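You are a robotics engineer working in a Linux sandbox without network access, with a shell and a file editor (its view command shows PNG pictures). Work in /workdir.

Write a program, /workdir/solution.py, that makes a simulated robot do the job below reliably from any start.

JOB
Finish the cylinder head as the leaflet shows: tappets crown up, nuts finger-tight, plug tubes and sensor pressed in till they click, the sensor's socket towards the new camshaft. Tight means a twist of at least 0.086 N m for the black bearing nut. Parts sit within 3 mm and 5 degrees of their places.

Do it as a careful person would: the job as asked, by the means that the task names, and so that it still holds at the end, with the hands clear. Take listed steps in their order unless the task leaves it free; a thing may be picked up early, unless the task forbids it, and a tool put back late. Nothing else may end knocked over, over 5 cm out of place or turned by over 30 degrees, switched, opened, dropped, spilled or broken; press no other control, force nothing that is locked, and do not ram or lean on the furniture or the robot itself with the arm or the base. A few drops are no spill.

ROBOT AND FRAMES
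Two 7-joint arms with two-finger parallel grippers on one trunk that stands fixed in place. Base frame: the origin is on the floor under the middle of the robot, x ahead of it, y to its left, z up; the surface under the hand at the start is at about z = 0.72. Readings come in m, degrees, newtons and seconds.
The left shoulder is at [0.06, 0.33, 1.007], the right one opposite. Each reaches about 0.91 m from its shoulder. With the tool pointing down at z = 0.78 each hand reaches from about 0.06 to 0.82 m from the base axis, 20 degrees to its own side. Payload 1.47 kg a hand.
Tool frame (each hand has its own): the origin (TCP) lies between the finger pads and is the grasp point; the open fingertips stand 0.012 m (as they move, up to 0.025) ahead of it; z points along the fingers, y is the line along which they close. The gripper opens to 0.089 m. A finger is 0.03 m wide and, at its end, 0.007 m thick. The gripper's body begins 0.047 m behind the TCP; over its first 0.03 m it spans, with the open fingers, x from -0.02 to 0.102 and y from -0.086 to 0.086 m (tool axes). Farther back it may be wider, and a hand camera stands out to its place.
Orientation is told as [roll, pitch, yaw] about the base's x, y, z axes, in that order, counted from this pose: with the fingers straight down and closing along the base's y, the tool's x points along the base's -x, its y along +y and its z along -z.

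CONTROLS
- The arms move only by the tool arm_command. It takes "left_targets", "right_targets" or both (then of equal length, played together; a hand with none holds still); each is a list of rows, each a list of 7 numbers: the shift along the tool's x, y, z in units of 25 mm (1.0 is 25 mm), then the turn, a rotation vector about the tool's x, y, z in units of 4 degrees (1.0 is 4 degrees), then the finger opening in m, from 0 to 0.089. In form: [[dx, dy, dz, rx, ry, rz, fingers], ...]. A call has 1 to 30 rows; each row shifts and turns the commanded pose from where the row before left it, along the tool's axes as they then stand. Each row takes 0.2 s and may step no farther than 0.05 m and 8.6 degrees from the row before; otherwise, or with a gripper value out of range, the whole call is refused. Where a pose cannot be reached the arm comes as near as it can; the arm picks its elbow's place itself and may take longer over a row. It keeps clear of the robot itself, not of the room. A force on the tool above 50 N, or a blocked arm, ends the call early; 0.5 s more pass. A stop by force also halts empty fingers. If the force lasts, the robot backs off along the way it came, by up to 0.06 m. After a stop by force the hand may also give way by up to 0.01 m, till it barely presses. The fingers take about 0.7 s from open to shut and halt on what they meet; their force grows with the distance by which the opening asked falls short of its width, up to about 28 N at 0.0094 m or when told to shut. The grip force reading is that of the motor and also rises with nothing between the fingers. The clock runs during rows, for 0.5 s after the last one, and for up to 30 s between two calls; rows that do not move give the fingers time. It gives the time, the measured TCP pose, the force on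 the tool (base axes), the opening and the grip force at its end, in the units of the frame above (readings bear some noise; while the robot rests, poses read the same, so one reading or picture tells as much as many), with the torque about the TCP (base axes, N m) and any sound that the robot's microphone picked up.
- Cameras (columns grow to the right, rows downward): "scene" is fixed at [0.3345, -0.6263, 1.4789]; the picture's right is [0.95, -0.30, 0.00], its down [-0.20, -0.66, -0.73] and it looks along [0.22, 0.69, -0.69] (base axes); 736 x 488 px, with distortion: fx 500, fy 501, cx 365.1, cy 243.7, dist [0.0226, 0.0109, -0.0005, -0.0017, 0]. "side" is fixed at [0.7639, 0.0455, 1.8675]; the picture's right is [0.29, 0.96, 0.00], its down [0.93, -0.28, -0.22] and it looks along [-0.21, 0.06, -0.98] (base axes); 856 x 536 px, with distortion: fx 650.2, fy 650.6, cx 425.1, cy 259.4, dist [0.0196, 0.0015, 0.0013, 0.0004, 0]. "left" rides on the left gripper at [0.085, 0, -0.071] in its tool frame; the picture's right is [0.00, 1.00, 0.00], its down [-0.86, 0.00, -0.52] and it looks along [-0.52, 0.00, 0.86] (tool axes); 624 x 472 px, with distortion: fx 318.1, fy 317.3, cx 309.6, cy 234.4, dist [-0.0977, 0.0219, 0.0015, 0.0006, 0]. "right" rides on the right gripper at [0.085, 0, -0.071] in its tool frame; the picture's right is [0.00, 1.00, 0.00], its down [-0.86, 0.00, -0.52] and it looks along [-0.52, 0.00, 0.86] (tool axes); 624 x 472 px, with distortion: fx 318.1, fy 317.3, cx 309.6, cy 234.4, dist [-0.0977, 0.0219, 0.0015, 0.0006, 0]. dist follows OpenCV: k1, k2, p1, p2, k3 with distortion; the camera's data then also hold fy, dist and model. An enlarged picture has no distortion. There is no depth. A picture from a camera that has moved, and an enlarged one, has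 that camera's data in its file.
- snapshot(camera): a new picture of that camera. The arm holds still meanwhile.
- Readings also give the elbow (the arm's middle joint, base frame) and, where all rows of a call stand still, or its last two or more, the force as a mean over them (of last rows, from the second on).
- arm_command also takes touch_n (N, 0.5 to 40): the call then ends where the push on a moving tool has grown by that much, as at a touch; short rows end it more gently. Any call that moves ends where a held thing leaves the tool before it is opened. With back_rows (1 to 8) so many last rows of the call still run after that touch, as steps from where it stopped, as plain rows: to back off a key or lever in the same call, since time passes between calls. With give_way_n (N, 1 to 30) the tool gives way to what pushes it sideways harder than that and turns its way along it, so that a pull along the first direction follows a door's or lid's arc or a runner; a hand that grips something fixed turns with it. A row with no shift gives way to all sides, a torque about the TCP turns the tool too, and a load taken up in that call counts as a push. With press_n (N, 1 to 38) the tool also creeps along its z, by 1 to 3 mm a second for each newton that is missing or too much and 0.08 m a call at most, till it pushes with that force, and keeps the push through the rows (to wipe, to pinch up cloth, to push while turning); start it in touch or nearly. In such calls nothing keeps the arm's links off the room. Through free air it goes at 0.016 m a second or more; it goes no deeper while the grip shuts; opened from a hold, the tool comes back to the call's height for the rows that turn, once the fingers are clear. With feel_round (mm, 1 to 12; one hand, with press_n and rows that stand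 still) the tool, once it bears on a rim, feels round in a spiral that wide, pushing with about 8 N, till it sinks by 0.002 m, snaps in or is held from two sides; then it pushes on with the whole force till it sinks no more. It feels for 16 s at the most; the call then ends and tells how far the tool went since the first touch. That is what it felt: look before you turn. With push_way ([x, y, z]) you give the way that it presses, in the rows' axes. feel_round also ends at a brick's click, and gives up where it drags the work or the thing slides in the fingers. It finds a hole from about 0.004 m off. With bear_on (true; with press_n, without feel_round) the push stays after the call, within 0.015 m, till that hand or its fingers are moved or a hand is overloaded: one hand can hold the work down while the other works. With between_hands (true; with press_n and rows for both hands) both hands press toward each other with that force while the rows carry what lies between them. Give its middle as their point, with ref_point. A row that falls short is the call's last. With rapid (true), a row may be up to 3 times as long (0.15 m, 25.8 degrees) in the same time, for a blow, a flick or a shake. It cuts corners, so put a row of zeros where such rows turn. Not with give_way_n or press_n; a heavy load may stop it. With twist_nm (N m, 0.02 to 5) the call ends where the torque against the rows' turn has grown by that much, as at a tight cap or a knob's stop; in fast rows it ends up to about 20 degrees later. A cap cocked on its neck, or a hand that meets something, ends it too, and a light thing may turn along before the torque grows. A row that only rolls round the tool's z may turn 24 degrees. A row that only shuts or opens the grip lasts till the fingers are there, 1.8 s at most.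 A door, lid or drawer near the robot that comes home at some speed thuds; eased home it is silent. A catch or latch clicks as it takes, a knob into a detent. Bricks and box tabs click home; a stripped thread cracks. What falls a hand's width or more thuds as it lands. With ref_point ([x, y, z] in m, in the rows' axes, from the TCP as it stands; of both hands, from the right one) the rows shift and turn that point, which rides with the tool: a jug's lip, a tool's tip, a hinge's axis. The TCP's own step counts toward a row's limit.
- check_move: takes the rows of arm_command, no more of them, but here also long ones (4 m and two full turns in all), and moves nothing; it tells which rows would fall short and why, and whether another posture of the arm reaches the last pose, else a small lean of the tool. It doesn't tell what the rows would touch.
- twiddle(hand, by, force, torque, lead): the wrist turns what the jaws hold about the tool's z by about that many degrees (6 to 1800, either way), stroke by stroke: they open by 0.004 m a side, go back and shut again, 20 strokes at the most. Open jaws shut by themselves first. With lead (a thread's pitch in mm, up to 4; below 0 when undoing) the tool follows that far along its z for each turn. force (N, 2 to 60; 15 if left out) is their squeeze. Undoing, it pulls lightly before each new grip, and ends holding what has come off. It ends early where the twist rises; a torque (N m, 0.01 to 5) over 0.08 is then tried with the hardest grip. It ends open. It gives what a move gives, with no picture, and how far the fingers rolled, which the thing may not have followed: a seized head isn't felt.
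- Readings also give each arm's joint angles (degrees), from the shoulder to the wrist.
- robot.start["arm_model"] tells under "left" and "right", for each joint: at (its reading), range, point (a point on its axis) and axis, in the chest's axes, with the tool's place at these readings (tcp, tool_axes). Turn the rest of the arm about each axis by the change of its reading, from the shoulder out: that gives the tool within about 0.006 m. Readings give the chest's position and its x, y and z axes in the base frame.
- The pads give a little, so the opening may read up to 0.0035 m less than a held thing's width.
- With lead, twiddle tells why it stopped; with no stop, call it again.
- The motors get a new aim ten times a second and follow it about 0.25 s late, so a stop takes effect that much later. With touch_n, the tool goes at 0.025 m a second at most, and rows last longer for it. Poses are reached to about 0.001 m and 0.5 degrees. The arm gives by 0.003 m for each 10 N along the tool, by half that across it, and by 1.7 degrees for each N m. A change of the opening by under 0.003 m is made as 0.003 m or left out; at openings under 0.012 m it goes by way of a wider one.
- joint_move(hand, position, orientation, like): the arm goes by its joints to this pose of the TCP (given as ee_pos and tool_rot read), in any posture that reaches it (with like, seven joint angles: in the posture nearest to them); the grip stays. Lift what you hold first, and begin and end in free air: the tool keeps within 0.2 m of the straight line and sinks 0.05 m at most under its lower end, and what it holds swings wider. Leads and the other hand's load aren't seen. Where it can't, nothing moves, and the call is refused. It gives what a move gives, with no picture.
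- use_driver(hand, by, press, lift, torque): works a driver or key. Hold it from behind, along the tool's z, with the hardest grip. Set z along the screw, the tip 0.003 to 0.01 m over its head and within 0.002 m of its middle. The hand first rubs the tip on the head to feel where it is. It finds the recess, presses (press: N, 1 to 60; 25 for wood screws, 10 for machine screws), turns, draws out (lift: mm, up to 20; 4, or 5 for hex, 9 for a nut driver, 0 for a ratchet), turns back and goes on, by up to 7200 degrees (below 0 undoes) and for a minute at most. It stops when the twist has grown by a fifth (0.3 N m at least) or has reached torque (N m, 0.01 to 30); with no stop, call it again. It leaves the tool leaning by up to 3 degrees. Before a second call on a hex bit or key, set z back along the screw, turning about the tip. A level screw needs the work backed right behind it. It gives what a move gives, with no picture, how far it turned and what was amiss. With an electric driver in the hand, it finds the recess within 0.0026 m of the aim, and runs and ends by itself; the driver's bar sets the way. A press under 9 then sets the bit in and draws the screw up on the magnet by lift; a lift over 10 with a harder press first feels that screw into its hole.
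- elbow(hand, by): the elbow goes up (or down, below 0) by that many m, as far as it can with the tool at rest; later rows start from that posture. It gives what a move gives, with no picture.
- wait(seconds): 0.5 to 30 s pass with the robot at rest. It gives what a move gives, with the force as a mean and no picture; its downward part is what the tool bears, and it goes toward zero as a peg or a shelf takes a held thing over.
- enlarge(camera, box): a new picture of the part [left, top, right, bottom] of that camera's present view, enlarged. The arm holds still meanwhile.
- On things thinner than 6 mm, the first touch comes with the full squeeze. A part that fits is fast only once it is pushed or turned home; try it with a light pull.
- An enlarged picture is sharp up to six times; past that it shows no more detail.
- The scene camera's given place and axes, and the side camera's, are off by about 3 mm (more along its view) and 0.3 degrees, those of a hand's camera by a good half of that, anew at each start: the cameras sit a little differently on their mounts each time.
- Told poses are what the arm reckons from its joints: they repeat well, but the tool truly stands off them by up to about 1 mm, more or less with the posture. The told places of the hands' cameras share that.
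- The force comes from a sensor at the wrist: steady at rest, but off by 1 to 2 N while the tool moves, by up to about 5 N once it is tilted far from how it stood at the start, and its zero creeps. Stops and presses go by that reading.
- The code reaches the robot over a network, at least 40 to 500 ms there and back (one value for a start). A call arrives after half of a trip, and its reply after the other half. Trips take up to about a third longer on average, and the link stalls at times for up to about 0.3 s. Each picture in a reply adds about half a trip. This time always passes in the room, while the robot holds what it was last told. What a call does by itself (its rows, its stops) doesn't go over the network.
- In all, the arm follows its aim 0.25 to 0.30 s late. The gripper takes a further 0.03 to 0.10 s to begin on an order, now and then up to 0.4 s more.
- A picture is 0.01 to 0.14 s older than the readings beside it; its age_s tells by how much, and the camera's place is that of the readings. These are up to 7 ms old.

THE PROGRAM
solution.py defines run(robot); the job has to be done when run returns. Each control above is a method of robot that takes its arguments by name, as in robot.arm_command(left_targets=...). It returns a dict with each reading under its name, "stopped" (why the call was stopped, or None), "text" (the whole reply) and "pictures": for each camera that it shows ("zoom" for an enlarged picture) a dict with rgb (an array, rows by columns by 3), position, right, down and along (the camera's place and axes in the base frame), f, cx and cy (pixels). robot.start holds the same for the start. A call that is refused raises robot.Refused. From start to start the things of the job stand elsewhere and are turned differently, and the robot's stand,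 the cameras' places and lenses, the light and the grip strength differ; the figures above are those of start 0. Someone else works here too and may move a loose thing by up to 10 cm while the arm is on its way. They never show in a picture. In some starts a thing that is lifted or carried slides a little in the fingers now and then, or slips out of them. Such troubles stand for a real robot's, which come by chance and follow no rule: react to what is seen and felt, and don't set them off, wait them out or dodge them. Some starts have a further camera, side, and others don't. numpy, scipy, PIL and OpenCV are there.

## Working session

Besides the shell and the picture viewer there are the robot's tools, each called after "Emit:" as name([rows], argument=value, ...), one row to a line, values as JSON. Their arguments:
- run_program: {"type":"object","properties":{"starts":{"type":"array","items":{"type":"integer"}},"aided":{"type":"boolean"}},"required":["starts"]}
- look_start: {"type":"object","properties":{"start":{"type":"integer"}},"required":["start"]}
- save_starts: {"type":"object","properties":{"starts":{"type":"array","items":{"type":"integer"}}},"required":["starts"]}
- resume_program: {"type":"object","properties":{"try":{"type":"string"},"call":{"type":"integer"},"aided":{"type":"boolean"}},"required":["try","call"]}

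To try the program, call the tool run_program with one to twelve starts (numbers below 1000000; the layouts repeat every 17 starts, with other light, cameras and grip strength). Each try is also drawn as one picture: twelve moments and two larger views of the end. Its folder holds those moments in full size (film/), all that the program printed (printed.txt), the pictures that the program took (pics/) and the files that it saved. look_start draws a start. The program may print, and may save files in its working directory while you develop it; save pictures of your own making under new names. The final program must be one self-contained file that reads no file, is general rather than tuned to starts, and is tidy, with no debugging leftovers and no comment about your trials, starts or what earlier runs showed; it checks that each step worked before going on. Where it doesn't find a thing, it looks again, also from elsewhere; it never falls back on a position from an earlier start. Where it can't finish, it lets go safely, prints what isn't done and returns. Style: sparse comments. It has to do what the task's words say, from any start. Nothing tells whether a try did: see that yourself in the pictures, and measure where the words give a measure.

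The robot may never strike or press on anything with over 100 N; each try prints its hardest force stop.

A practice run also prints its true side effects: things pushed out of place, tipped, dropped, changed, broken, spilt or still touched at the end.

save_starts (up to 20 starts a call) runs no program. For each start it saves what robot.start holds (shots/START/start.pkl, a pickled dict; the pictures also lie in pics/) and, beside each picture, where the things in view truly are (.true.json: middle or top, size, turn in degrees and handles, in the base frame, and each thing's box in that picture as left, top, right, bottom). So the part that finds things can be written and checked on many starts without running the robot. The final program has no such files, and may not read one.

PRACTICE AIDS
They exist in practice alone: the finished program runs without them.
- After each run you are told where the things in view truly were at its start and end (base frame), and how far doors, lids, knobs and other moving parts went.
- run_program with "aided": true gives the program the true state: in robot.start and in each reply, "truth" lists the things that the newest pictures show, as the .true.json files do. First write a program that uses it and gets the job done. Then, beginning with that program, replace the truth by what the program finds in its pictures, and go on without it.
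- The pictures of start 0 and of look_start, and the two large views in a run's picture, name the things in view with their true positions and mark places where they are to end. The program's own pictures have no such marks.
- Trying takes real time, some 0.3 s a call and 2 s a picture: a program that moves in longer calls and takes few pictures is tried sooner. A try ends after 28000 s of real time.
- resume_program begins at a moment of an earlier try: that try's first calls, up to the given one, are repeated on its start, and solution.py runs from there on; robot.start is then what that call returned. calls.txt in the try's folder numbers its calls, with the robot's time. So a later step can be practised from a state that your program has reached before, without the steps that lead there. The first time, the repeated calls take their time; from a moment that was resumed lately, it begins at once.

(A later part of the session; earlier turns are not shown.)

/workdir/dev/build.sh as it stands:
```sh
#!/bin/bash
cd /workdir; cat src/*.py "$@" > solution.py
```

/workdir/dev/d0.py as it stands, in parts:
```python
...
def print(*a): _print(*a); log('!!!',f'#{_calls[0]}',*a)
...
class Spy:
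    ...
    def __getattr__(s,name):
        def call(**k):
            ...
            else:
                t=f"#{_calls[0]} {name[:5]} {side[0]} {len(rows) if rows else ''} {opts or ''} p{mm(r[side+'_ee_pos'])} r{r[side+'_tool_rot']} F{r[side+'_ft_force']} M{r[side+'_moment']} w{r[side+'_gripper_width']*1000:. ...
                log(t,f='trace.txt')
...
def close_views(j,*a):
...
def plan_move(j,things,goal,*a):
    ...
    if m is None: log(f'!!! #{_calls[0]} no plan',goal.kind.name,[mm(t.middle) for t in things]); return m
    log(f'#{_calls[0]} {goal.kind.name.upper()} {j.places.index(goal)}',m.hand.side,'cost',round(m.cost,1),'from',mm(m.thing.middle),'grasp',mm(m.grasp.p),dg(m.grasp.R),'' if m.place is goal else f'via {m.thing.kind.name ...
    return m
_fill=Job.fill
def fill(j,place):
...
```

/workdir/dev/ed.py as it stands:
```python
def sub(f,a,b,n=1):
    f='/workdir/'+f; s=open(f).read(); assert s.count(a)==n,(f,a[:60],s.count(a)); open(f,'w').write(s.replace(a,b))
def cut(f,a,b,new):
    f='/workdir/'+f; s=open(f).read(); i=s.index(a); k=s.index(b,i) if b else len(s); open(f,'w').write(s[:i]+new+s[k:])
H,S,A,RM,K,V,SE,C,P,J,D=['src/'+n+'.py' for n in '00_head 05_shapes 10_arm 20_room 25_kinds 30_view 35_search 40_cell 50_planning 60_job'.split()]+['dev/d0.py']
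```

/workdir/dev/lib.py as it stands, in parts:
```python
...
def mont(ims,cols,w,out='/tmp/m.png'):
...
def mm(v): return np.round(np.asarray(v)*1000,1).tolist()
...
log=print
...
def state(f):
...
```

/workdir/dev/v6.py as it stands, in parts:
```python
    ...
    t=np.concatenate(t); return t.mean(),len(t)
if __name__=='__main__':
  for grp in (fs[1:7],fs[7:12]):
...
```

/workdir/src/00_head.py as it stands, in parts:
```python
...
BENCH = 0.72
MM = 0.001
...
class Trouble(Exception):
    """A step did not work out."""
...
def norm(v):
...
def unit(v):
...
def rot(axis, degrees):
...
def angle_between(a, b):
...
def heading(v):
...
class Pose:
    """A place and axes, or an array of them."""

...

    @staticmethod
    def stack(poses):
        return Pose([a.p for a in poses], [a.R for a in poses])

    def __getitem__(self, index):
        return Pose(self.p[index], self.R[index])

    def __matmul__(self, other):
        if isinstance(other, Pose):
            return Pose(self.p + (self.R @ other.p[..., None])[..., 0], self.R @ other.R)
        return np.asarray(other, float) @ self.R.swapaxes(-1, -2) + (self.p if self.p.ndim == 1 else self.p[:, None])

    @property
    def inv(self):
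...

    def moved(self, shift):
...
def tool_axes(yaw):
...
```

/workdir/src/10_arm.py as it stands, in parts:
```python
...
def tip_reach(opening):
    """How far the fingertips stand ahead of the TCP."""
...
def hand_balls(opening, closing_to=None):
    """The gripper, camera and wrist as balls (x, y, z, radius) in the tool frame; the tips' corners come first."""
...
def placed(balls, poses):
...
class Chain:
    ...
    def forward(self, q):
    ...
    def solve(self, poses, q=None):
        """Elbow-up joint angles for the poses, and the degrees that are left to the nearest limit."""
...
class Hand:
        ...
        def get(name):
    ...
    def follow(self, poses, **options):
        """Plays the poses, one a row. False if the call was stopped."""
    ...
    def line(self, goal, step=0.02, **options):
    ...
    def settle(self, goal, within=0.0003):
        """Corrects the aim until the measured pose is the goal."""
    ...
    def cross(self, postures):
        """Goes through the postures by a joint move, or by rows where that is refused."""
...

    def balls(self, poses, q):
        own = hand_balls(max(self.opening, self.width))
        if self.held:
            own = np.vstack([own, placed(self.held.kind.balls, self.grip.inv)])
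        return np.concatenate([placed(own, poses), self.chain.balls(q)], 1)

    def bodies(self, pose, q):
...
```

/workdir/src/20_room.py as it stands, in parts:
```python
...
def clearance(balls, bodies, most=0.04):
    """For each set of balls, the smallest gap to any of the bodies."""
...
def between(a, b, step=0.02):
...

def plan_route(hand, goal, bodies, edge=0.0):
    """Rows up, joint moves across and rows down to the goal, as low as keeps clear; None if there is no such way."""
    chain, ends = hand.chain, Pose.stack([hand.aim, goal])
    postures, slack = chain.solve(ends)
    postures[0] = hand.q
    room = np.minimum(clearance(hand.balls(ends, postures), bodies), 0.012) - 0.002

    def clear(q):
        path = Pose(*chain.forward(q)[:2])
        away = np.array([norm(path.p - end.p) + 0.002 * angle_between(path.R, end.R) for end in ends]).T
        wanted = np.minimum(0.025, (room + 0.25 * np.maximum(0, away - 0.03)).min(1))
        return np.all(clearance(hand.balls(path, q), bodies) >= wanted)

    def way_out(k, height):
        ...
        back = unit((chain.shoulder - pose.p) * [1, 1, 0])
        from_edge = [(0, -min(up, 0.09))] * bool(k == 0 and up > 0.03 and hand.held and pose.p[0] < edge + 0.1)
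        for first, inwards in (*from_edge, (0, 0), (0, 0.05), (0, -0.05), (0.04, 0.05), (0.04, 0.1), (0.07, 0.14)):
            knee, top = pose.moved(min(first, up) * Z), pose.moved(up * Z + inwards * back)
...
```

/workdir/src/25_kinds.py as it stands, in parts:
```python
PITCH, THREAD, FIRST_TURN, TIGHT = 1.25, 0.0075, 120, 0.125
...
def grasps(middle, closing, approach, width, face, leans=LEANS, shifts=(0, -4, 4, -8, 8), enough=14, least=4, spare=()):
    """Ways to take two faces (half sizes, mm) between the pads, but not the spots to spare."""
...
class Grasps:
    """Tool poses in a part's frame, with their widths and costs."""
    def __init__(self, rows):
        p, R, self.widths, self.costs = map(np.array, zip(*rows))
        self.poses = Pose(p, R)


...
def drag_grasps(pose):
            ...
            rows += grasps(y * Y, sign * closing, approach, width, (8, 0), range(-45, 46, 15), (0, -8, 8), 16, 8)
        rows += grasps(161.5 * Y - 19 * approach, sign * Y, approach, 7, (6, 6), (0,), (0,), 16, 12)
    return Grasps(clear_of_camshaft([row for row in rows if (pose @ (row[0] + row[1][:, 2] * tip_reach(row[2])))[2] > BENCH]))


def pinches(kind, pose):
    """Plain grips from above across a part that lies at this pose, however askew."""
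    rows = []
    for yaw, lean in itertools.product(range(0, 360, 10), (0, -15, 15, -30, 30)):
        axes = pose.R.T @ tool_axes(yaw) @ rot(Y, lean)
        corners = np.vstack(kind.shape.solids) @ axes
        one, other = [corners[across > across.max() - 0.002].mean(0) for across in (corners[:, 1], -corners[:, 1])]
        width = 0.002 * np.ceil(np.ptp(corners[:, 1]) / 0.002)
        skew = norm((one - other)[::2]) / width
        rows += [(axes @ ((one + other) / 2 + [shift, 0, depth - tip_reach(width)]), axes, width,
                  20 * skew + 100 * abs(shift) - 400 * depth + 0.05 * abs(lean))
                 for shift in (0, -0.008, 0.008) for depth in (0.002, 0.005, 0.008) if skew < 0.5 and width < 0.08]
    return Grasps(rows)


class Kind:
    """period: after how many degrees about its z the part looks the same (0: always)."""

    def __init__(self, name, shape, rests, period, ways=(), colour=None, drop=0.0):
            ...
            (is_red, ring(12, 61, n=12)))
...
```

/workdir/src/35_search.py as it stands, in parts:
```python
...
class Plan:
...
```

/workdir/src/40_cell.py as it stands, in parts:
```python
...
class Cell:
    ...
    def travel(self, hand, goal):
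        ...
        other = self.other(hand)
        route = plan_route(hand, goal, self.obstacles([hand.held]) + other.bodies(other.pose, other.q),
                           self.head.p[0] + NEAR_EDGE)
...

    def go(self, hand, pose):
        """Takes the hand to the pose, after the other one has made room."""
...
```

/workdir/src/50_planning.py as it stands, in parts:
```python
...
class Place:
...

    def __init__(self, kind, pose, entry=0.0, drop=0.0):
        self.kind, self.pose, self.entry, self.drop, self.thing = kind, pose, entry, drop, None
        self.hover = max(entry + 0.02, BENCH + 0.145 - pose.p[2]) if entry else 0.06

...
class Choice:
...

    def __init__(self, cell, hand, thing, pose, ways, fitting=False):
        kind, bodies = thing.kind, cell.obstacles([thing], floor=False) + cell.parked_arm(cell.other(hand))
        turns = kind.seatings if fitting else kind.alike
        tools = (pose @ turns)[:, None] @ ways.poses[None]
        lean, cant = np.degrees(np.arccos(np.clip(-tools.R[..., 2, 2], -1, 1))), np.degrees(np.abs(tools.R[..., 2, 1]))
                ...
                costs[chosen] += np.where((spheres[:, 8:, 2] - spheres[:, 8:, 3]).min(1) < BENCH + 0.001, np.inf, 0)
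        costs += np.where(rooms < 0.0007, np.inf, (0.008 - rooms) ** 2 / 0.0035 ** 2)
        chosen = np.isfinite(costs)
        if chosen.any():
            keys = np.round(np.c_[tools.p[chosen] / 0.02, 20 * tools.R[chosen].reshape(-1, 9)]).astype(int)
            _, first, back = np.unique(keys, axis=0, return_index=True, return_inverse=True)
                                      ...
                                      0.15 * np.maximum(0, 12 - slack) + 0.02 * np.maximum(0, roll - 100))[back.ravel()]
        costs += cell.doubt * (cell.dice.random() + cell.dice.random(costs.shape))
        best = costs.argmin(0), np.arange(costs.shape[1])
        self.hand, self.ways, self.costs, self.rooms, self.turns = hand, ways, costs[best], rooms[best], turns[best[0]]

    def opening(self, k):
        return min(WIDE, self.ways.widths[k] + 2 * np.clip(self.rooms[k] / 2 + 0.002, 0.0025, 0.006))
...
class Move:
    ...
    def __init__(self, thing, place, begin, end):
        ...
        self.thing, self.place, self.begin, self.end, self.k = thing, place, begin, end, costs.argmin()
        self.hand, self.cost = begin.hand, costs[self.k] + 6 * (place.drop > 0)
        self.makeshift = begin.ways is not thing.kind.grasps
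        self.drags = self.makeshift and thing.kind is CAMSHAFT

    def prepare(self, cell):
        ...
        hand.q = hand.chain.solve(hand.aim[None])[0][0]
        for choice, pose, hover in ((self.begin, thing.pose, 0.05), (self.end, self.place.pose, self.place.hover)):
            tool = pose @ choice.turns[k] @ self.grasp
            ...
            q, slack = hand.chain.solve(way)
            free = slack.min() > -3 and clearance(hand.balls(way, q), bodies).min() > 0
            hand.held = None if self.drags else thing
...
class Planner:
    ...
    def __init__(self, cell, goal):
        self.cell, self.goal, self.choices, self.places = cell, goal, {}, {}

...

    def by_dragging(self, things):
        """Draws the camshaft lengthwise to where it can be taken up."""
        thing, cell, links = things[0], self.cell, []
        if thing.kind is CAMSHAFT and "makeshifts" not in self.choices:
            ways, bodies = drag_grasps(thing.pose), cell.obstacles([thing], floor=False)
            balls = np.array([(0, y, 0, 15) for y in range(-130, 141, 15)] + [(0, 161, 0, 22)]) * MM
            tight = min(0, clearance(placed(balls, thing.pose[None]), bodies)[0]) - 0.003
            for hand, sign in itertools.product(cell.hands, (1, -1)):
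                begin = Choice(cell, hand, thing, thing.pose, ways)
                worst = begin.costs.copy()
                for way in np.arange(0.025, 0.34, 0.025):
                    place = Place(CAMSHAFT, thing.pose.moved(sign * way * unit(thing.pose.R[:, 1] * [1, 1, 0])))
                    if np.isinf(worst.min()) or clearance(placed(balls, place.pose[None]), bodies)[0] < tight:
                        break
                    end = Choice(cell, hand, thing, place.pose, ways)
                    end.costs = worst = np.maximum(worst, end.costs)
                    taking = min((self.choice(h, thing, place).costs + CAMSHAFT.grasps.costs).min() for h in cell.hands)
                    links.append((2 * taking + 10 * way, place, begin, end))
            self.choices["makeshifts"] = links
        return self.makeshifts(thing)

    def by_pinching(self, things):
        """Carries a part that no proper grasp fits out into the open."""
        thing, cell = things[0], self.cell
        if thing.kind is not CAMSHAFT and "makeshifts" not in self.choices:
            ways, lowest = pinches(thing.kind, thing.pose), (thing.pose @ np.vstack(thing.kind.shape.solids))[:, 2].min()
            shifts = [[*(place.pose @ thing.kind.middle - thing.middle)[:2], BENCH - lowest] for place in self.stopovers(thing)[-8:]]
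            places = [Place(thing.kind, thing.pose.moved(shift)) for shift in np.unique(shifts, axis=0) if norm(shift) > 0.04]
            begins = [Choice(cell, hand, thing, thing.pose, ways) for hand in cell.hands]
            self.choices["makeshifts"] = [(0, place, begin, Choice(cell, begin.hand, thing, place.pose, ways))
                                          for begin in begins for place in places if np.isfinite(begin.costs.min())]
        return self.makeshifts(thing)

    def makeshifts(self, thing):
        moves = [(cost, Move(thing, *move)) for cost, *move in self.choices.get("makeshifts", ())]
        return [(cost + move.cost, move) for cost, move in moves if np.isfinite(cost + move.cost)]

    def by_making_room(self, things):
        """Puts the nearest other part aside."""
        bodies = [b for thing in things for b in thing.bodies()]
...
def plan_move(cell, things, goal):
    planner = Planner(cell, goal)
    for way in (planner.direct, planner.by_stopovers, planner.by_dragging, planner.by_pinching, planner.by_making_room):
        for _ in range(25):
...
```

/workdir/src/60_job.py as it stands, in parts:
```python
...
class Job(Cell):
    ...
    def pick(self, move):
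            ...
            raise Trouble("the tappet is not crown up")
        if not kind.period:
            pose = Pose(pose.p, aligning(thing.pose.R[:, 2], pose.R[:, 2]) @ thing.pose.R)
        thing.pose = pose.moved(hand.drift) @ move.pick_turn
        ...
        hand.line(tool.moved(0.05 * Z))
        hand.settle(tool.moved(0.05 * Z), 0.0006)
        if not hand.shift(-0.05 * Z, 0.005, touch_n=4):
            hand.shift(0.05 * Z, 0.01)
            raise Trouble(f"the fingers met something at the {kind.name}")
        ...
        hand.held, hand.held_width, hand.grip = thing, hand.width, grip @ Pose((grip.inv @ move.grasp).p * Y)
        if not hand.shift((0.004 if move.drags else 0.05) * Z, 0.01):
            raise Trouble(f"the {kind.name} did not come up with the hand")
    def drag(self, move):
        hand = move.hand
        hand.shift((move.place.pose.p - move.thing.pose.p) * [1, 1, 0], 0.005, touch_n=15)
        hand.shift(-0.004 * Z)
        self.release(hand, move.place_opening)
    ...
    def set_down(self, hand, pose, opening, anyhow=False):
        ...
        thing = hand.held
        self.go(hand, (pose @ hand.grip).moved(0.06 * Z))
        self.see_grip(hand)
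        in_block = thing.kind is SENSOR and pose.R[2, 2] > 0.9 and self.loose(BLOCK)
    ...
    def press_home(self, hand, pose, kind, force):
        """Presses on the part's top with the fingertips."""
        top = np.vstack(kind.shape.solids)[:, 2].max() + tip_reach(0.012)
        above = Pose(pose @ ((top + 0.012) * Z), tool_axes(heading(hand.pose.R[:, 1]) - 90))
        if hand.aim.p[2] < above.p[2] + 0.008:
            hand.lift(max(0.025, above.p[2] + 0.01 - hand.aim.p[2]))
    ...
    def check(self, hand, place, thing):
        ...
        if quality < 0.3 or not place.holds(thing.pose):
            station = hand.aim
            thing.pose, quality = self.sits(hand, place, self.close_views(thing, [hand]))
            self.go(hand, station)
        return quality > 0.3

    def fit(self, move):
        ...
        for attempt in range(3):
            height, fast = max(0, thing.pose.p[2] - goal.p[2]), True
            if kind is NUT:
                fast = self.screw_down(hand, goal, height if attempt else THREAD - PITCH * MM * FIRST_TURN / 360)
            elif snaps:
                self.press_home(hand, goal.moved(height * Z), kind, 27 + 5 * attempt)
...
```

```bash
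cd /workdir/dev
cat > e_.py <<'EOF'
from ed import *
cut(K,'def pinches(kind, pose):','class Kind:','''def pinches(kind, pose):
    """Plain grips from above across a part that lies at this pose, however askew or hemmed in."""
    rows, solid = [], np.vstack(kind.shape.solids)
    for yaw, bearing, lean in itertools.product(range(0, 360, 10), range(-50, 51, 25), (0, 5, 8, 11, 15, 21, 30)):
        axes = pose.R.T @ rot(rot(Z, bearing) @ -Y, lean) @ tool_axes(yaw)
        corners = solid @ axes
        one, other = [corners[across > across.max() - 0.0045].mean(0) for across in (corners[:, 1], -corners[:, 1])]
        width = 0.002 * np.ceil(np.ptp(corners[:, 1]) / 0.002)
        skew, middle = norm((one - other)[::2]) / width, (one + other) / 2
        middle[1], top = corners[:, 1].min() + np.ptp(corners[:, 1]) / 2, corners[:, 2].min() - middle[2]
        rows += [(axes @ (middle + [shift, 0, depth - tip_reach(width)]), axes, width,
                  20 * skew + 100 * abs(shift) - 400 * depth + 0.3 * np.degrees(abs(pose.R[2] @ axes[:, 1])))
                 for shift in (0, -0.005, 0.005, -0.01, 0.01) for depth in (min(0, top + 0.009), 0.003, 0.007)
                 if skew < 0.5 and width < 0.08 and (lean or not bearing)]
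    return Grasps(rows)


''')
sub(K,'''        rows += grasps(161.5 * Y - 19 * approach, sign * Y, approach, 7, (6, 6), (0,), (0,), 16, 12)
''','''    for sign, roll in itertools.product((1, -1), range(-60, 61, 10)):
        approach = rot(Y, roll) @ np.cross(Y, across)
        rows += grasps(161.5 * Y - 19 * approach, sign * Y, approach, 7, (6, 6), (0,), (0,), 16, 12)
''')
sub(K,'''        self.poses = Pose(p, R)
''','''        self.poses, self.rows = Pose(p, R), rows
''')
sub(P,'''        turns = kind.seatings if fitting else kind.alike
''','''        turns = kind.seatings if fitting else kind.alike if ways is kind.grasps else Pose()[None]
''')
cut(P,'''            keys = np.round(np.c_[tools.p''','''        costs += cell.doubt''','''            costs[chosen] += self.strain(hand.chain, tools[chosen], bodies)
        if fitting and kind in (SENSOR, NUT, TUBE) and not hand.stands_upright(pose.p):
            costs += np.inf
        if fitting and kind is NUT and (chosen := np.isfinite(costs)).any():
            turned = Pose(pose.p) @ Pose(R=rot(Z, -FIRST_TURN)) @ Pose(-pose.p) @ tools[chosen]
            before, after = [hand.chain.solve(poses)[0][:, 6] for poses in (tools[chosen], turned)]
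            costs[chosen] += np.where(np.abs(after - before) < np.pi, self.strain(hand.chain, turned, bodies), np.inf)
''')
sub(P,'''    def opening(self, k):''','''    @staticmethod
    def strain(chain, tools, bodies):
        """What it costs the arm to work at these poses; like ones are solved only once."""
        stretch = np.maximum(0.66, norm(tools.p - 0.3 * tools.R[..., 2] - chain.shoulder))
        keys = np.round(np.c_[tools.p / 0.03, 20 * tools.R.reshape(-1, 9), stretch / 0.003]).astype(int)
        _, first, back = np.unique(keys, axis=0, return_index=True, return_inverse=True)
        q, slack = chain.solve(tools[first])
        slack = np.minimum(slack, chain.solve(tools[first].moved(0.05 * Z), q)[1])
        roll = np.abs(np.degrees(q[:, 6]))
        barred = (slack < 1) | (roll > 167) | (clearance(chain.balls(q), bodies) < 0.02)
        return np.where(barred, np.inf, 0.25 * np.maximum(0, 15 - slack) + 0.02 * np.maximum(0, roll - 100))[back.ravel()]

    def opening(self, k):''')
sub(P,"free = slack.min() > -3 and","free = slack.min() > -4 and slack[0] > 1 and")
sub(A,'''    def balls(self, poses, q):
        own''','''    def stands_upright(self, point):
        """Whether the hand can work straight down on a part at this point."""
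        return self.chain.solve(Pose(point + 0.085 * Z, tool_axes(180))[None])[1][0] > 1

    def balls(self, poses, q):
        own''')
cut(P,'''    def by_dragging(self''','''    def makeshifts(self''','''    def by_dragging(self, things):
        """Draws the camshaft lengthwise, or swings it round one end, to where it can be taken up."""
        thing, cell, pose = things[0], self.cell, things[0].pose
        if thing.kind is CAMSHAFT and self.makeshift is None:
            self.makeshift, ways, bodies = [], drag_grasps(pose), cell.obstacles([thing], floor=False)
            balls = np.array([(0, y, 0, 15) for y in range(-130, 141, 15)] + [(0, 161, 0, 22)]) * MM
            tight = min(0, clearance(placed(balls, pose[None]), bodies)[0]) - 0.003
            begins, steps = [Choice(cell, hand, thing, pose, ways) for hand in cell.hands], np.arange(1, 15)
            for sign, pivot in itertools.product((1, -1), (0, -0.105, 0.161)):
                axis = Pose(pose @ (pivot * Y))
                path = (axis @ Pose(R=rot(Z, 6 * sign * steps)) @ axis.inv @ pose if pivot
                        else pose.moved(0.025 * sign * steps[:, None] * unit(pose.R[:, 1] * [1, 1, 0])))
                unfit = np.where(np.sign(pivot) * (ways.poses.p[:, 1] - 0.023) > 0, np.inf, 0)
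                worst = [begin.costs + unfit for begin in begins]
                for n in steps[np.cumprod(clearance(placed(balls, path), bodies) >= tight) > 0]:
                    place = Place(CAMSHAFT, path[n - 1], path=path[:n])
                    for k in [k for k in (0, 1) if np.isfinite(worst[k].min())]:
                        end = Choice(cell, begins[k].hand, thing, place.pose, ways)
                        end.costs = worst[k] = np.maximum(worst[k], end.costs)
                        taking = min((self.choice(hand, thing, place).costs + CAMSHAFT.grasps.costs).min() for hand in cell.hands)
                        self.makeshift.append((2 * taking + 0.25 * n, place, begins[k], end))
        return self.makeshifts(thing)

    def by_pinching(self, things):
        """Carries a part that no proper grasp fits out into the open."""
        thing, cell = things[0], self.cell
        if self.makeshift is None:
            self.makeshift, ways = [], pinches(thing.kind, thing.pose)
            lowest = (thing.pose @ np.vstack(thing.kind.shape.solids))[:, 2].min()
            shifts = [[*(place.pose @ thing.kind.middle - thing.middle)[:2], BENCH - lowest] for place in self.stopovers(thing)[-8:]]
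            places = [Place(thing.kind, thing.pose.moved(shift)) for shift in np.unique(shifts, axis=0) if norm(shift) > 0.04]
            for hand in cell.hands:
                costs = Choice(cell, hand, thing, thing.pose, ways).costs + ways.costs
                best = Grasps([ways.rows[k] for k in np.argsort(costs)[:200]])
                begin = Choice(cell, hand, thing, thing.pose, best)
                self.makeshift += [(0, place, begin, Choice(cell, hand, thing, place.pose, best)) for place in places]
        return self.makeshifts(thing)

''')
sub(P,'''self.choices.get("makeshifts", ())]''','''self.makeshift or ()]''')
sub(P,'''self.cell, self.goal, self.choices, self.places = cell, goal, {}, {}''','''self.cell, self.goal, self.choices, self.places, self.makeshift = cell, goal, {}, {}, None''')
sub(P,'''    def __init__(self, kind, pose, entry=0.0, drop=0.0):
        self.kind, self.pose, self.entry, self.drop, self.thing = kind, pose, entry, drop, None''','''    def __init__(self, kind, pose, entry=0.0, drop=0.0, path=None):
        self.kind, self.pose, self.entry, self.drop, self.path, self.thing = kind, pose, entry, drop, path, None''')
sub(P,"self.drags = self.makeshift and thing.kind is CAMSHAFT","self.drags = place.path is not None")
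sub(J,'''        hand = move.hand
        hand.shift((move.place.pose.p - move.thing.pose.p) * [1, 1, 0], 0.005, touch_n=15)
''','''        hand, path = move.hand, move.place.path
        stations = [hand.aim] + [pose @ move.origin.inv @ hand.aim for pose in path]
        hand.follow([pose for a, b in zip(stations, stations[1:]) for pose in between(a, b, 0.005)], touch_n=15)
''')
sub(P,"self.hand, self.cost = begin.hand,","self.hand, self.origin, self.cost = begin.hand, thing.pose,")
# carry
sub(RM,'''def plan_route(hand, goal, bodies, edge=0.0):
    """Rows up, joint moves across and rows down to the goal, as low as keeps clear; None if there is no such way."""
    chain, ends = hand.chain, Pose.stack([hand.aim, goal])
    postures, slack = chain.solve(ends)
    postures[0] = hand.q
    room = np.minimum(clearance(hand.balls(ends, postures), bodies), 0.012) - 0.002

    def clear(q):
        path = Pose(*chain.forward(q)[:2])
        away = np.array([norm(path.p - end.p) + 0.002 * angle_between(path.R, end.R) for end in ends]).T
        wanted = np.minimum(0.025, (room + 0.25 * np.maximum(0, away - 0.03)).min(1))
        return np.all(clearance(hand.balls(path, q), bodies) >= wanted)
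''','''def keeps_clear(hand, path, q, ends, bodies):
    """For each pose of a path, whether it has room enough; near the path's ends a little will do."""
    room = np.minimum(clearance(hand.balls(ends, q[:2])[:, :-5], bodies), 0.012) - 0.002
    away = np.array([norm(path.p - end.p) + 0.002 * angle_between(path.R, end.R) for end in ends]).T
    return clearance(hand.balls(path, q), bodies) >= np.minimum(0.025, (room + 0.25 * np.maximum(0, away - 0.03)).min(1))


def plan_carry(hand, goal, bodies):
    """Rows that take the held part to the goal gently and no higher than need be; None if there is no such way."""
    chain, ends = hand.chain, Pose.stack([hand.aim, goal])
    postures, slack = chain.solve(ends)
    postures[0, 6] += 2 * np.pi * np.round((hand.q[6] - postures[0, 6]) / (2 * np.pi))
    count = 2 + int(max(norm(goal.p - hand.aim.p) / 0.012, np.degrees(np.abs(postures[1] - postures[0]).max()) / 4))
    shares, middle = np.linspace(0, 1, count)[:, None], hand.grip.inv @ hand.held.kind.middle
    q = postures[0] + shares * (postures[1] - postures[0])
    across, lowest = Pose(*chain.forward(q)[:2]), (ends @ middle[None])[:, 0, 2].min()
    across.p[:, 2] += lowest - (across @ middle[None])[:, 0, 2]
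    needed = np.full(count, np.inf)
    for up in np.arange(0.24, -0.001, -0.015):
        needed[keeps_clear(hand, across.moved(up * Z), q + [0, -1.2 * up, 0, 0, 0, 0, 0], ends, bodies)] = up
    needed[[0, -1]] = ends.p[:, 2] - across.p[[0, -1], 2]
    if np.isinf(needed).any():
        return None
    ups = (needed - 0.014 * np.maximum(0, np.abs(np.arange(count) - np.arange(count)[:, None]) - 1)).max(1)
    stations = [hand.aim, *across.moved(ups[:, None] * Z)[1:-1], goal]
    path = Pose.stack([pose for a, b in zip(stations, stations[1:]) for pose in between(a, b)] + [goal])
    q, left = chain.solve(path)
    smooth = np.abs(np.diff(np.r_[postures[0, 6], q[:, 6]])).max() < 1
    return list(path) if smooth and left.min() > min(0, slack.min()) - 4 and keeps_clear(hand, path, q, ends, bodies).all() else None


def plan_route(hand, goal, bodies):
    """Rows up, joint moves across and rows down to the goal, as low as keeps clear; None if there is no such way."""
    chain, ends = hand.chain, Pose.stack([hand.aim, goal])
    postures, slack = chain.solve(ends)
    postures[0] = hand.q

    def clear(q):
        return keeps_clear(hand, Pose(*chain.forward(q)[:2]), q, ends, bodies).all()
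''')
sub(RM,"room = np.minimum(clearance(hand.balls(ends, q[:2])[:, :-5], bodies), 0.012) - 0.002","room = np.minimum(clearance(placed(hand.own_balls(), ends), bodies), 0.012) - 0.002")
sub(A,'''    def balls(self, poses, q):
        own = hand_balls(max(self.opening, self.width))
        if self.held:
            own = np.vstack([own, placed(self.held.kind.balls, self.grip.inv)])
        return np.concatenate([placed(own, poses), self.chain.balls(q)], 1)
''','''    def own_balls(self):
        own = hand_balls(max(self.opening, self.width))
        return np.vstack([own, placed(self.held.kind.balls, self.grip.inv)]) if self.held else own

    def balls(self, poses, q):
        return np.concatenate([placed(self.own_balls(), poses), self.chain.balls(q)], 1)
''')
sub(RM,'''        from_edge = [(0, -min(up, 0.09))] * bool(k == 0 and up > 0.03 and hand.held and pose.p[0] < edge + 0.1)
        for first, inwards in (*from_edge, (0, 0),''','''        for first, inwards in ((0, 0),''')
cut(C,'''        route = plan_route(hand, goal, self.obs''','''    def go(self''','''        bodies = self.obstacles([hand.held]) + other.bodies(other.pose, other.q)
        rows = hand.held and plan_carry(hand, goal, bodies)
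        route = (rows, [], []) if rows else plan_route(hand, goal, bodies)
        if route:
            rise, legs, fall = route
            done = hand.follow(rise) and all(map(hand.cross, legs)) and hand.follow(fall)
            if not done or norm(hand.pose.p - goal.p) > 0.01:
                raise Trouble(f"the {hand.side} arm was stopped on its way ({hand.stopped})")
        return bool(route)

''')
sub(D,'''w{r[side+'_gripper_width']*1000:.1f}''','''w{r[side+'_gripper_width']*1000:.1f} e{r[side+'_joint angles'][2]:.0f}''')
sub(D,'''_fill=Job.fill''','''_pc=plan_carry
def plan_carry(h,goal,b):
    r=_pc(h,goal,b); log(f'  #{_calls[0]} carry',r and (len(r),mm(max(p.p[2] for p in r)),mm(h.aim.p[2]),mm(goal.p[2]))); return r
_fill=Job.fill''')
EOF
python3 e_.py && rm e_.py
cat > pl.py <<'EOF'
# pl.py state [goal index...|all] : plans the whole chain offline
from lib import *
def chain(j,goal,quiet=False):
    last=None
    for _ in range(7):
        t=time.time()
        things=sorted(j.loose(goal.kind),key=lambda t:t is not last)
        m=plan_move(j,things,goal) if things else None
        if m is None: print(' ',j.places.index(goal),'FAIL',[mm(j.head.inv@t.middle) for t in things],f'{time.time()-t:.0f}s'); return
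        a,b=m.thing.pose@m.pick_turn@m.grasp,m.place.pose@m.place_turn@m.grasp; L=lambda p:round(np.degrees(np.arccos(min(1,-p.R[2,2]))))
        h=copy.copy(m.hand); h.aim=a.moved(0.04*Z); h.q=h.chain.solve(h.aim[None])[0][0]; h.held,h.grip,h.width,h.opening=m.thing,m.grasp,m.width,0
        r=None if m.drags else plan_carry(h,b.moved(m.place.hover*Z),j.obstacles([m.thing])+j.parked_arm(j.other(m.hand)))
        cr=f'carry{len(r)}/{max((p@m.grasp.inv@m.thing.kind.middle)[2] for p in r)*1000-720:.0f}' if r else 'drag' if m.drags else 'NOCARRY'
        sl=[round(h.chain.solve(p[None])[1][0]) for p in (a,b)]
        if quiet and m.cost<10 and r and not m.makeshift: print(f' {j.places.index(goal)}{m.hand.side[0]}{"v"*(m.place is not goal)}',end='')
        else: print(f'\n'*quiet+f'  {j.places.index(goal)} {m.thing.kind.name} {m.hand.side[0]} c{m.cost:.1f} w{m.width*1000:.0f} lean {L(a)}>{L(b)} room {m.begin.rooms[m.k]*1000:.0f}/{m.end.rooms[m.k]*1000:.0f} sl{sl}',(m.thing.middle*1000).round()[:2],'GOAL' if m.place is goal else f'{(m.place.pose.p*1000).round()} z{m.place.pose.R[2,2]:.1f} drop{m.place.drop}',cr,'pinch'*m.makeshift,f'{time.time()-t:.0f}s')
        m.thing.pose=m.place.pose@m.place_turn; last=m.thing
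        if m.place is goal: m.thing.fitted=True; goal.thing=m.thing; return
if __name__=='__main__':
    j,th,goal=state(sys.argv[1])
    if sys.argv[2:]==['all']:
        for p in j.places:
            if not p.thing: chain(j,p,True)
        print()
    else:
        for i in sys.argv[2:] or [j.places.index(goal)]: chain(j,j.places[int(i)])
EOF
(python3 pl.py $(ls ../runs/030_start52/state05* | head -1) 5 16 > /tmp/o1 2>&1 &  python3 pl.py $(ls ../runs/030_start53/state07* | head -1) >/tmp/o2 2>&1; python3 pl.py ../runs/030_start53/state07_0391.pkl >>/tmp/o2 2>&1; wait); cat /tmp/o1 /tmp/o2
```

```text
  5 FAIL [[124.0, 40.7, 12.0]] 11s
  16 nut l c2.0 w13 lean 0>0 room 8/5 sl[38, 49] [ 545. -133.] GOAL carry31/166  2s
  7 plug tube l c2.5 w64 lean 30>1 room 8/8 sl[14, 23] [772. 176.] [511. 209. 732.] z0.0 drop0 NOCARRY  19s
  7 camshaft l c14.7 w22 lean 38>38 room 8/8 sl[25, 20] [809. -30.] [817. 183. 740.] z1.0 drop0.0 drag pinch 11s
  7 camshaft l c16.3 w31 lean 20>20 room 8/8 sl[27, 53] [817. 170.] [599. 356. 740.] z1.0 drop0 carry42/81  14s
  7 camshaft l c6.8 w34 lean 2>0 room 8/4 sl[30, 48] [599. 369.] GOAL carry36/181  1s
  7 FAIL [[201.1, 207.6, 19.1]] 3s
```

```bash
cd /workdir/dev; cat > a.py <<'EOF'
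from pl import *
j,th,goal=state(sorted(glob.glob('../runs/030_start52/state05*'))[0])
t=th[0]; h=j.left
ways=pinches(t.kind,t.pose); c=Choice(j,h,t,t.pose,ways); print(len(ways.costs),np.isfinite(c.costs).sum(),np.unique(ways.widths))
T=t.pose@ways.poses; q,s=h.chain.solve(T); s=np.minimum(s,h.chain.solve(T.moved(.05*Z),q)[1])
ok=np.flatnonzero(s>1)
for i in ok[np.argsort(-c.rooms[ok])[:4]]: print(mm(c.rooms[i]),s[i].round(),T.R[i,:,2],T.R[i,:,0],mm(T.p[i]+T.R[i,:,2]*tip_reach(.03)-t.middle),ways.widths[i],c.costs[i])
j,th,goal=state('../runs/030_start53/state07_0391.pkl'); t=th[0]
print(mm(j.head.inv@t.pose.p),t.pose.R, [mm(j.head.inv@p.p) for s,p in j.screens[1:]])
ways=drag_grasps(t.pose); c=Choice(j,j.left,t,t.pose,ways); ok=np.isfinite(c.costs); print(len(ok),ok.sum(),np.unique(ways.poses.p[ok,1].round(2)))
balls = np.array([(0, y, 0, 15) for y in range(-130, 141, 15)] + [(0, 161, 0, 22)]) * MM
print(clearance(placed(balls,t.pose[None]),j.obstacles([t],floor=False)))
p=Planner(j,goal); p.by_dragging(th); print([(round(c,1),len(pl.path),mm(pl.pose.p),np.isfinite(e.costs).sum()) for c,pl,b,e in p.makeshift][:30])
EOF
python3 a.py; ls ../runs/030_start53/e039*; rm -f /tmp/m.png; python3 -c "
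from lib import *
mont([cv2.imread(f) for f in sorted(glob.glob('../runs/030_start53/e03[89]*'))[-3:]],3,420)"
```

```text
16020 0 [0.03 0.03 0.03 0.03 0.04]
0.5 6.0 [ 0.19 -0.   -0.98] [-0.98  0.   -0.19] [8.8, 0.0, 7.2] 0.028 inf
0.0 12.0 [ 0.17 -0.08 -0.98] [ 0.97 -0.17  0.18] [8.8, -1.2, 7.0] 0.03 inf
0.0 31.0 [ 0.23 -0.11 -0.97] [ 0.47 -0.85  0.21] [-1.6, 3.7, -3.9] 0.032 inf
0.0 30.0 [ 0.23 -0.27 -0.93] [ 0.46 -0.82  0.35] [4.0, -6.2, -4.7] 0.03 inf
[201.9, 220.6, 18.5] [[ 0.91 -0.07 -0.4 ]
 [-0.08 -1.   -0.02]
 [-0.4   0.05 -0.92]] [[145.8, -388.1, 0.0]]
1342 0 []
[0.04]
[]
../runs/030_start53/e0397.jpg
../runs/030_start53/e0398.jpg
../runs/030_start53/e0399.jpg
```

View /tmp/m.png

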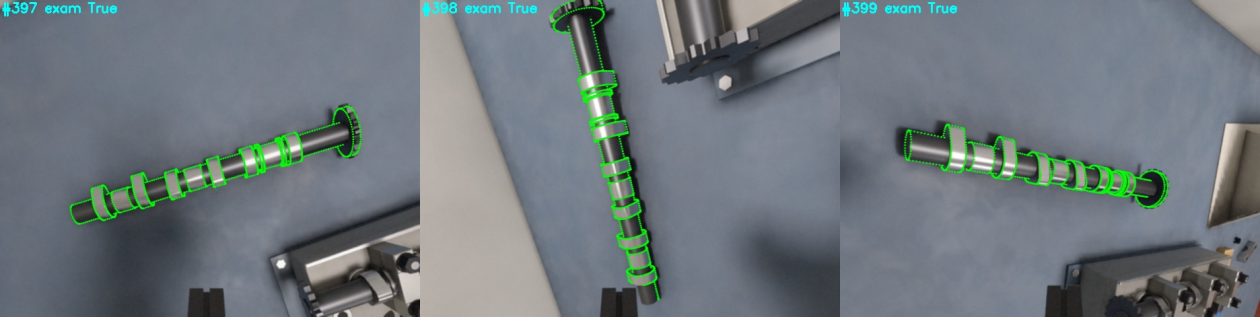

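```bash
cd /workdir/dev; cat > e_.py <<'EOF'
from ed import *
sub(P,"planner.by_dragging, planner.by_pinching, planner.by_making_room","planner.by_dragging, planner.by_making_room, planner.by_pinching")
sub(P,"ways, fitting=False):","ways, fitting=False, least=0.0007):")
sub(P,"np.where(rooms < 0.0007, np.inf","np.where(rooms < least, np.inf")
sub(P,"costs = Choice(cell, hand, thing, thing.pose, ways).costs + ways.costs","costs = Choice(cell, hand, thing, thing.pose, ways, least=-0.002).costs + ways.costs")
sub(P,"begin = Choice(cell, hand, thing, thing.pose, best)","begin = Choice(cell, hand, thing, thing.pose, best, least=-0.002)")
sub(P,"clearance(hand.balls(way, q), bodies).min() > 0","clearance(hand.balls(way, q), bodies).min() > min(0, choice.rooms[k])")
sub(J,'''        if not kind.period:
            pose =''','''        if hand.chain.solve((pose @ move.pick_turn @ move.grasp)[None])[1][0] < 1:
            pose = Pose(pose @ kind.middle - thing.pose.R @ kind.middle, thing.pose.R)
        if not kind.period:
            pose =''')
EOF
python3 e_.py && rm e_.py
cat > a.py <<'EOF'
from pl import *
j,th,goal=state('../runs/030_start53/state07_0391.pkl'); t=th[0]
ways=drag_grasps(t.pose); h=j.left; c=Choice(j,h,t,t.pose,ways)
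for i in np.flatnonzero(ways.widths<0.01)[::3]:
    T=t.pose@ways.poses[i]; q,s=h.chain.solve(T[None]); print(T.R[:,2],T.R[0,0].round(1),mm(c.rooms[i]),s.round(),np.degrees(q[0]).round(),mm(clearance(h.chain.balls(q),j.obstacles([t]))))
j,th,goal=state(sorted(glob.glob('../runs/030_start52/state05*'))[0]); chain(j,goal)
EOF
python3 a.py
```

```text
[-0.87  0.03 -0.5 ] 0.5 -66.6 [-99.] [ 19. 160.   0.  54. 179. 148. 175.] [-219.6]
[-0.87  0.03 -0.5 ] 0.5 -62.7 [-99.] [ 20. 161.   0.  54. 179. 148. 175.] [-223.6]
[-0.87  0.03 -0.5 ] 0.5 -58.8 [-99.] [ 20. 161.   0.  54. 179. 148. 175.] [-227.7]
[-0.77  0.02 -0.64] 0.6 -35.0 [-99.] [ 17. 157.   0.  54. 175. 153. 175.] [-229.9]
[-0.77  0.02 -0.64] 0.6 -31.5 [-99.] [ 18. 158.   0.  54. 175. 153. 175.] [-228.6]
[-0.64  0.01 -0.77] 0.8 -0.1 [-99.] [ 16. 152.   0.  54. 174. 158. 177.] [-180.3]
[-0.64  0.01 -0.77] 0.8 2.8 [-99.] [ 16. 152.   0.  54. 174. 158. 177.] [-181.9]
[-0.5  -0.01 -0.86] 0.9 8.0 [-99.] [ 19. 171.   0.  26. 177. 149. 180.] [-217.4]
[-0.5  -0.01 -0.86] 0.9 8.0 [-99.] [ 19. 171.   0.  26. 177. 149. 180.] [-217.1]
[-0.5  -0.01 -0.86] 0.9 8.0 [-99.] [ 19. 171.   0.  26. 178. 149. 180.] [-216.7]
[-0.34 -0.02 -0.94] 0.9 8.0 [-99.] [ 15. 154.   0.  26. 165. 165. 174.] [-84.4]
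[-0.34 -0.02 -0.94] 0.9 8.0 [-99.] [ 15. 152.   0.  26. 163. 168. 172.] [-81.3]
[-0.18 -0.04 -0.98] 1.0 8.0 [-99.] [ 15. 139.   0.  26. 149. 184. 163.] [-104.3]
[-0.18 -0.04 -0.98] 1.0 8.0 [-99.] [ 14. 139.   0.  26. 146. 184. 161.] [-103.0]
[-0.   -0.05 -1.  ] 1.0 8.0 [-99.] [ 20. 118.   0.  26.   7. 161.  24.] [-122.8]
[-0.   -0.05 -1.  ] 1.0 8.0 [-99.] [ 20. 117.   0.  26.   6. 159.  23.] [-116.9]
[-0.   -0.05 -1.  ] 1.0 8.0 [-99.] [ 20. 116.   0.  26.   6. 158.  23.] [-111.2]
[ 0.17 -0.06 -0.98] 1.0 8.0 [-99.] [22. 88.  0. 26. -0. 87. 18.] [5.3]
[ 0.17 -0.06 -0.98] 1.0 8.0 [-99.] [22. 88.  0. 26. -0. 87. 18.] [2.8]
[ 0.34 -0.07 -0.94] 0.9 8.0 [-99.] [23. 95.  0. 26. -4. 66. 21.] [-48.5]
[ 0.34 -0.07 -0.94] 0.9 8.0 [-99.] [23. 96.  0. 26. -4. 66. 21.] [-52.8]
[ 0.5  -0.08 -0.86] 0.9 -8.1 [-99.] [ 24.  84.   0.  26. -11.  45.  26.] [29.3]
[ 0.5  -0.08 -0.86] 0.9 -10.5 [-99.] [ 24.  85.   0.  26. -11.  45.  26.] [15.0]
[ 0.64 -0.08 -0.77] 0.8 -13.6 [14.] [ 23.  70.   0.  54. -31.  20.  46.] [25.8]
[ 0.64 -0.08 -0.77] 0.8 -13.8 [14.] [ 23.  71.   0.  52. -30.  20.  45.] [22.2]
[ 0.64 -0.08 -0.77] 0.8 -13.8 [15.] [ 23.  73.   0.  50. -29.  21.  44.] [18.7]
[ 0.76 -0.08 -0.64] 0.6 -31.5 [6.] [ 21.  69.   0.  57. -69.  12.  82.] [28.1]
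[ 0.76 -0.08 -0.64] 0.6 -31.0 [6.] [ 21.  71.   0.  55. -67.  12.  80.] [24.8]
[ 0.86 -0.08 -0.5 ] 0.5 -41.0 [9.] [  22.   69.    0.   57. -109.   15.  122.] [22.9]
[ 0.86 -0.08 -0.5 ] 0.5 -42.0 [9.] [  22.   70.    0.   55. -108.   15.  120.] [20.8]
[-0.87  0.03 -0.5 ] -0.5 -66.6 [-99.] [ 19. 160.   0.  54. 179. 148.  -5.] [-219.6]
[-0.87  0.03 -0.5 ] -0.5 -62.7 [-99.] [ 20. 161.   0.  54. 179. 148.  -5.] [-223.6]
[-0.87  0.03 -0.5 ] -0.5 -58.8 [-99.] [ 20. 161.   0.  54. 179. 148.  -5.] [-227.7]
[-0.77  0.02 -0.64] -0.6 -35.0 [-99.] [ 17. 157.   0.  54. 175. 153.  -5.] [-229.9]
[-0.77  0.02 -0.64] -0.6 -31.5 [-99.] [ 18. 158.   0.  54. 175. 153.  -5.] [-228.6]
[-0.64  0.01 -0.77] -0.8 -0.1 [-99.] [ 16. 152.   0.  54. 174. 158.  -3.] [-180.4]
[-0.64  0.01 -0.77] -0.8 2.8 [-99.] [ 16. 152.   0.  54. 174. 158.  -3.] [-182.0]
[-0.5  -0.01 -0.86] -0.9 8.0 [-99.] [ 19. 171.   0.  26. 177. 149.  -0.] [-217.4]
[-0.5  -0.01 -0.86] -0.9 8.0 [-99.] [ 19. 171.   0.  26. 177. 149.  -0.] [-217.2]
[-0.5  -0.01 -0.86] -0.9 8.0 [-99.] [ 19. 171.   0.  26. 178. 149.  -0.] [-216.7]
[-0.34 -0.02 -0.94] -0.9 8.0 [-99.] [ 15. 154.   0.  26. 165. 165.  -6.] [-84.4]
[-0.34 -0.02 -0.94] -0.9 8.0 [-99.] [ 15. 152.   0.  26. 163. 168.  -8.] [-81.3]
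[-0.18 -0.04 -0.98] -1.0 8.0 [-99.] [ 15. 139.   0.  26. 149. 184. -17.] [-104.3]
[-0.18 -0.04 -0.98] -1.0 8.0 [-99.] [ 14. 139.   0.  26. 146. 184. -19.] [-103.0]
[-0.   -0.05 -1.  ] -1.0 8.0 [-99.] [  20.  118.    0.   26.    7.  161. -156.] [-123.1]
[-0.   -0.05 -1.  ] -1.0 8.0 [-99.] [  20.  117.    0.   26.    7.  160. -157.] [-117.2]
[-0.   -0.05 -1.  ] -1.0 8.0 [-99.] [  20.  116.    0.   26.    6.  158. -157.] [-111.5]
[ 0.17 -0.06 -0.98] -1.0 -9.7 [-99.] [  22.   88.    0.   26.   -0.   87. -162.] [5.3]
[ 0.17 -0.06 -0.98] -1.0 -9.9 [-99.] [  22.   88.    0.   26.   -0.   87. -162.] [2.8]
[ 0.34 -0.07 -0.94] -0.9 -12.4 [-99.] [  23.   95.    0.   26.   -4.   66. -159.] [-48.5]
[ 0.34 -0.07 -0.94] -0.9 -13.0 [-99.] [  23.   96.    0.   26.   -4.   66. -159.] [-52.8]
[ 0.5  -0.08 -0.86] -0.9 -17.2 [-99.] [  24.   84.    0.   26.  -11.   45. -154.] [29.3]
[ 0.5  -0.08 -0.86] -0.9 -15.5 [-99.] [  24.   85.    0.   26.  -11.   45. -154.] [15.0]
[ 0.64 -0.08 -0.77] -0.8 -19.6 [14.] [  23.   70.    0.   54.  -31.   20. -134.] [25.8]
[ 0.64 -0.08 -0.77] -0.8 -23.0 [14.] [  23.   71.    0.   52.  -30.   20. -135.] [22.3]
[ 0.64 -0.08 -0.77] -0.8 -26.4 [15.] [  23.   73.    0.   50.  -29.   21. -136.] [18.7]
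[ 0.76 -0.08 -0.64] -0.6 -40.0 [6.] [ 21.  69.   0.  57. -69.  12. -98.] [28.2]
[ 0.76 -0.08 -0.64] -0.6 -39.3 [6.] [  21.   71.    0.   55.  -67.   12. -100.] [24.8]
[ 0.86 -0.08 -0.5 ] -0.5 -41.0 [9.] [  22.   69.    0.   57. -109.   15.  -58.] [23.0]
[ 0.86 -0.08 -0.5 ] -0.5 -42.0 [9.] [  22.   70.    0.   55. -108.   15.  -60.] [20.9]
  5 tappet l c12.0 w28 lean 11>11 room -1/8 sl[12, 35] [789. 139.] [ 460. -181.  720.] z1.0 drop0.0 NOCARRY pinch 14s
  5 tappet l c5.5 w28 lean 0>0 room 8/4 sl[46, 40] [ 460. -181.] GOAL carry37/172  7s
```

```bash
cd /workdir/dev; cat > e_.py <<'EOF'
from ed import *
sub(P,"self.hand, self.ways, self.costs, self.rooms, self.turns = hand, ways, costs[best], rooms[best], turns[best[0]]",
"self.hand, self.pose, self.ways = hand, pose, ways\n        self.costs, self.rooms, self.turns = costs[best], rooms[best], turns[best[0]]")
sub(P,"self.hand, self.origin, self.cost = begin.hand, thing.pose, costs[self.k] + 6 * (place.drop > 0)",
"self.hand, self.cost = begin.hand, costs[self.k] + 6 * (place.drop > 0) + 5 * norm(end.pose.p - begin.pose.p)")
sub(J,"pose @ move.origin.inv @ hand.aim","pose @ move.begin.pose.inv @ hand.aim")
sub(J,'''        top = np.vstack(kind.shape.solids)[:, 2].max() + tip_reach(0.012)
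        above = Pose(pose @ ((top + 0.012) * Z), tool_axes(heading(hand.pose.R[:, 1]) - 90))
''','''        axes = tool_axes(heading(hand.pose.R[:, 1]) - 90) if hand.stands_upright(pose.p) else hand.aim.R
        top = np.vstack(kind.shape.solids)[:, 2].max()
        above = Pose(pose.p + (top + 0.012) * Z - tip_reach(0.012) * axes[:, 2], axes)
''')
sub(J,'''            station = hand.aim
            thing.pose, quality = self.sits(hand, place, self.close_views(thing, [hand]))
            self.go(hand, station)
''','''            thing.pose, quality = self.sits(hand, place, self.close_views(thing, [hand]))
''')
sub(J,'''            height, fast = max(0, thing.pose.p[2] - goal.p[2]), True
''','''            height, fast = max(0, thing.pose.p[2] - goal.p[2]), True
            if attempt:
                self.go(hand, (place.pose @ hand.grip).moved(place.hover * Z))
''')
sub(J,"        if not hand.shift(-0.05 * Z, 0.005, touch_n=4):","        if not any(hand.line(lowered, 0.005, touch_n=force) for force in (4, 5)):")
sub(J,"        hand.settle(tool.moved(0.05 * Z), 0.0006)\n","        hand.settle(tool.moved(0.05 * Z), 0.0006)\n        lowered = hand.aim.moved(-0.05 * Z)\n")
sub(J,"(0.004 if move.drags else 0.05) * Z","(0.004 if move.drags else 0.04) * Z")
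sub(J,'''        self.go(hand, (pose @ hand.grip).moved(0.06 * Z))
        self.see_grip''','''        self.go(hand, (pose @ hand.grip).moved(0.04 * Z))
        self.see_grip''')
sub(P,"if entry else 0.06","if entry else 0.04")
sub(P,"(self.begin, thing.pose, 0.05)","(self.begin, thing.pose, 0.04)")
EOF
python3 e_.py && rm e_.py; cd ..; dev/build.sh dev/d0.py; python3 -c "import solution"
```

```text
(no output)
```

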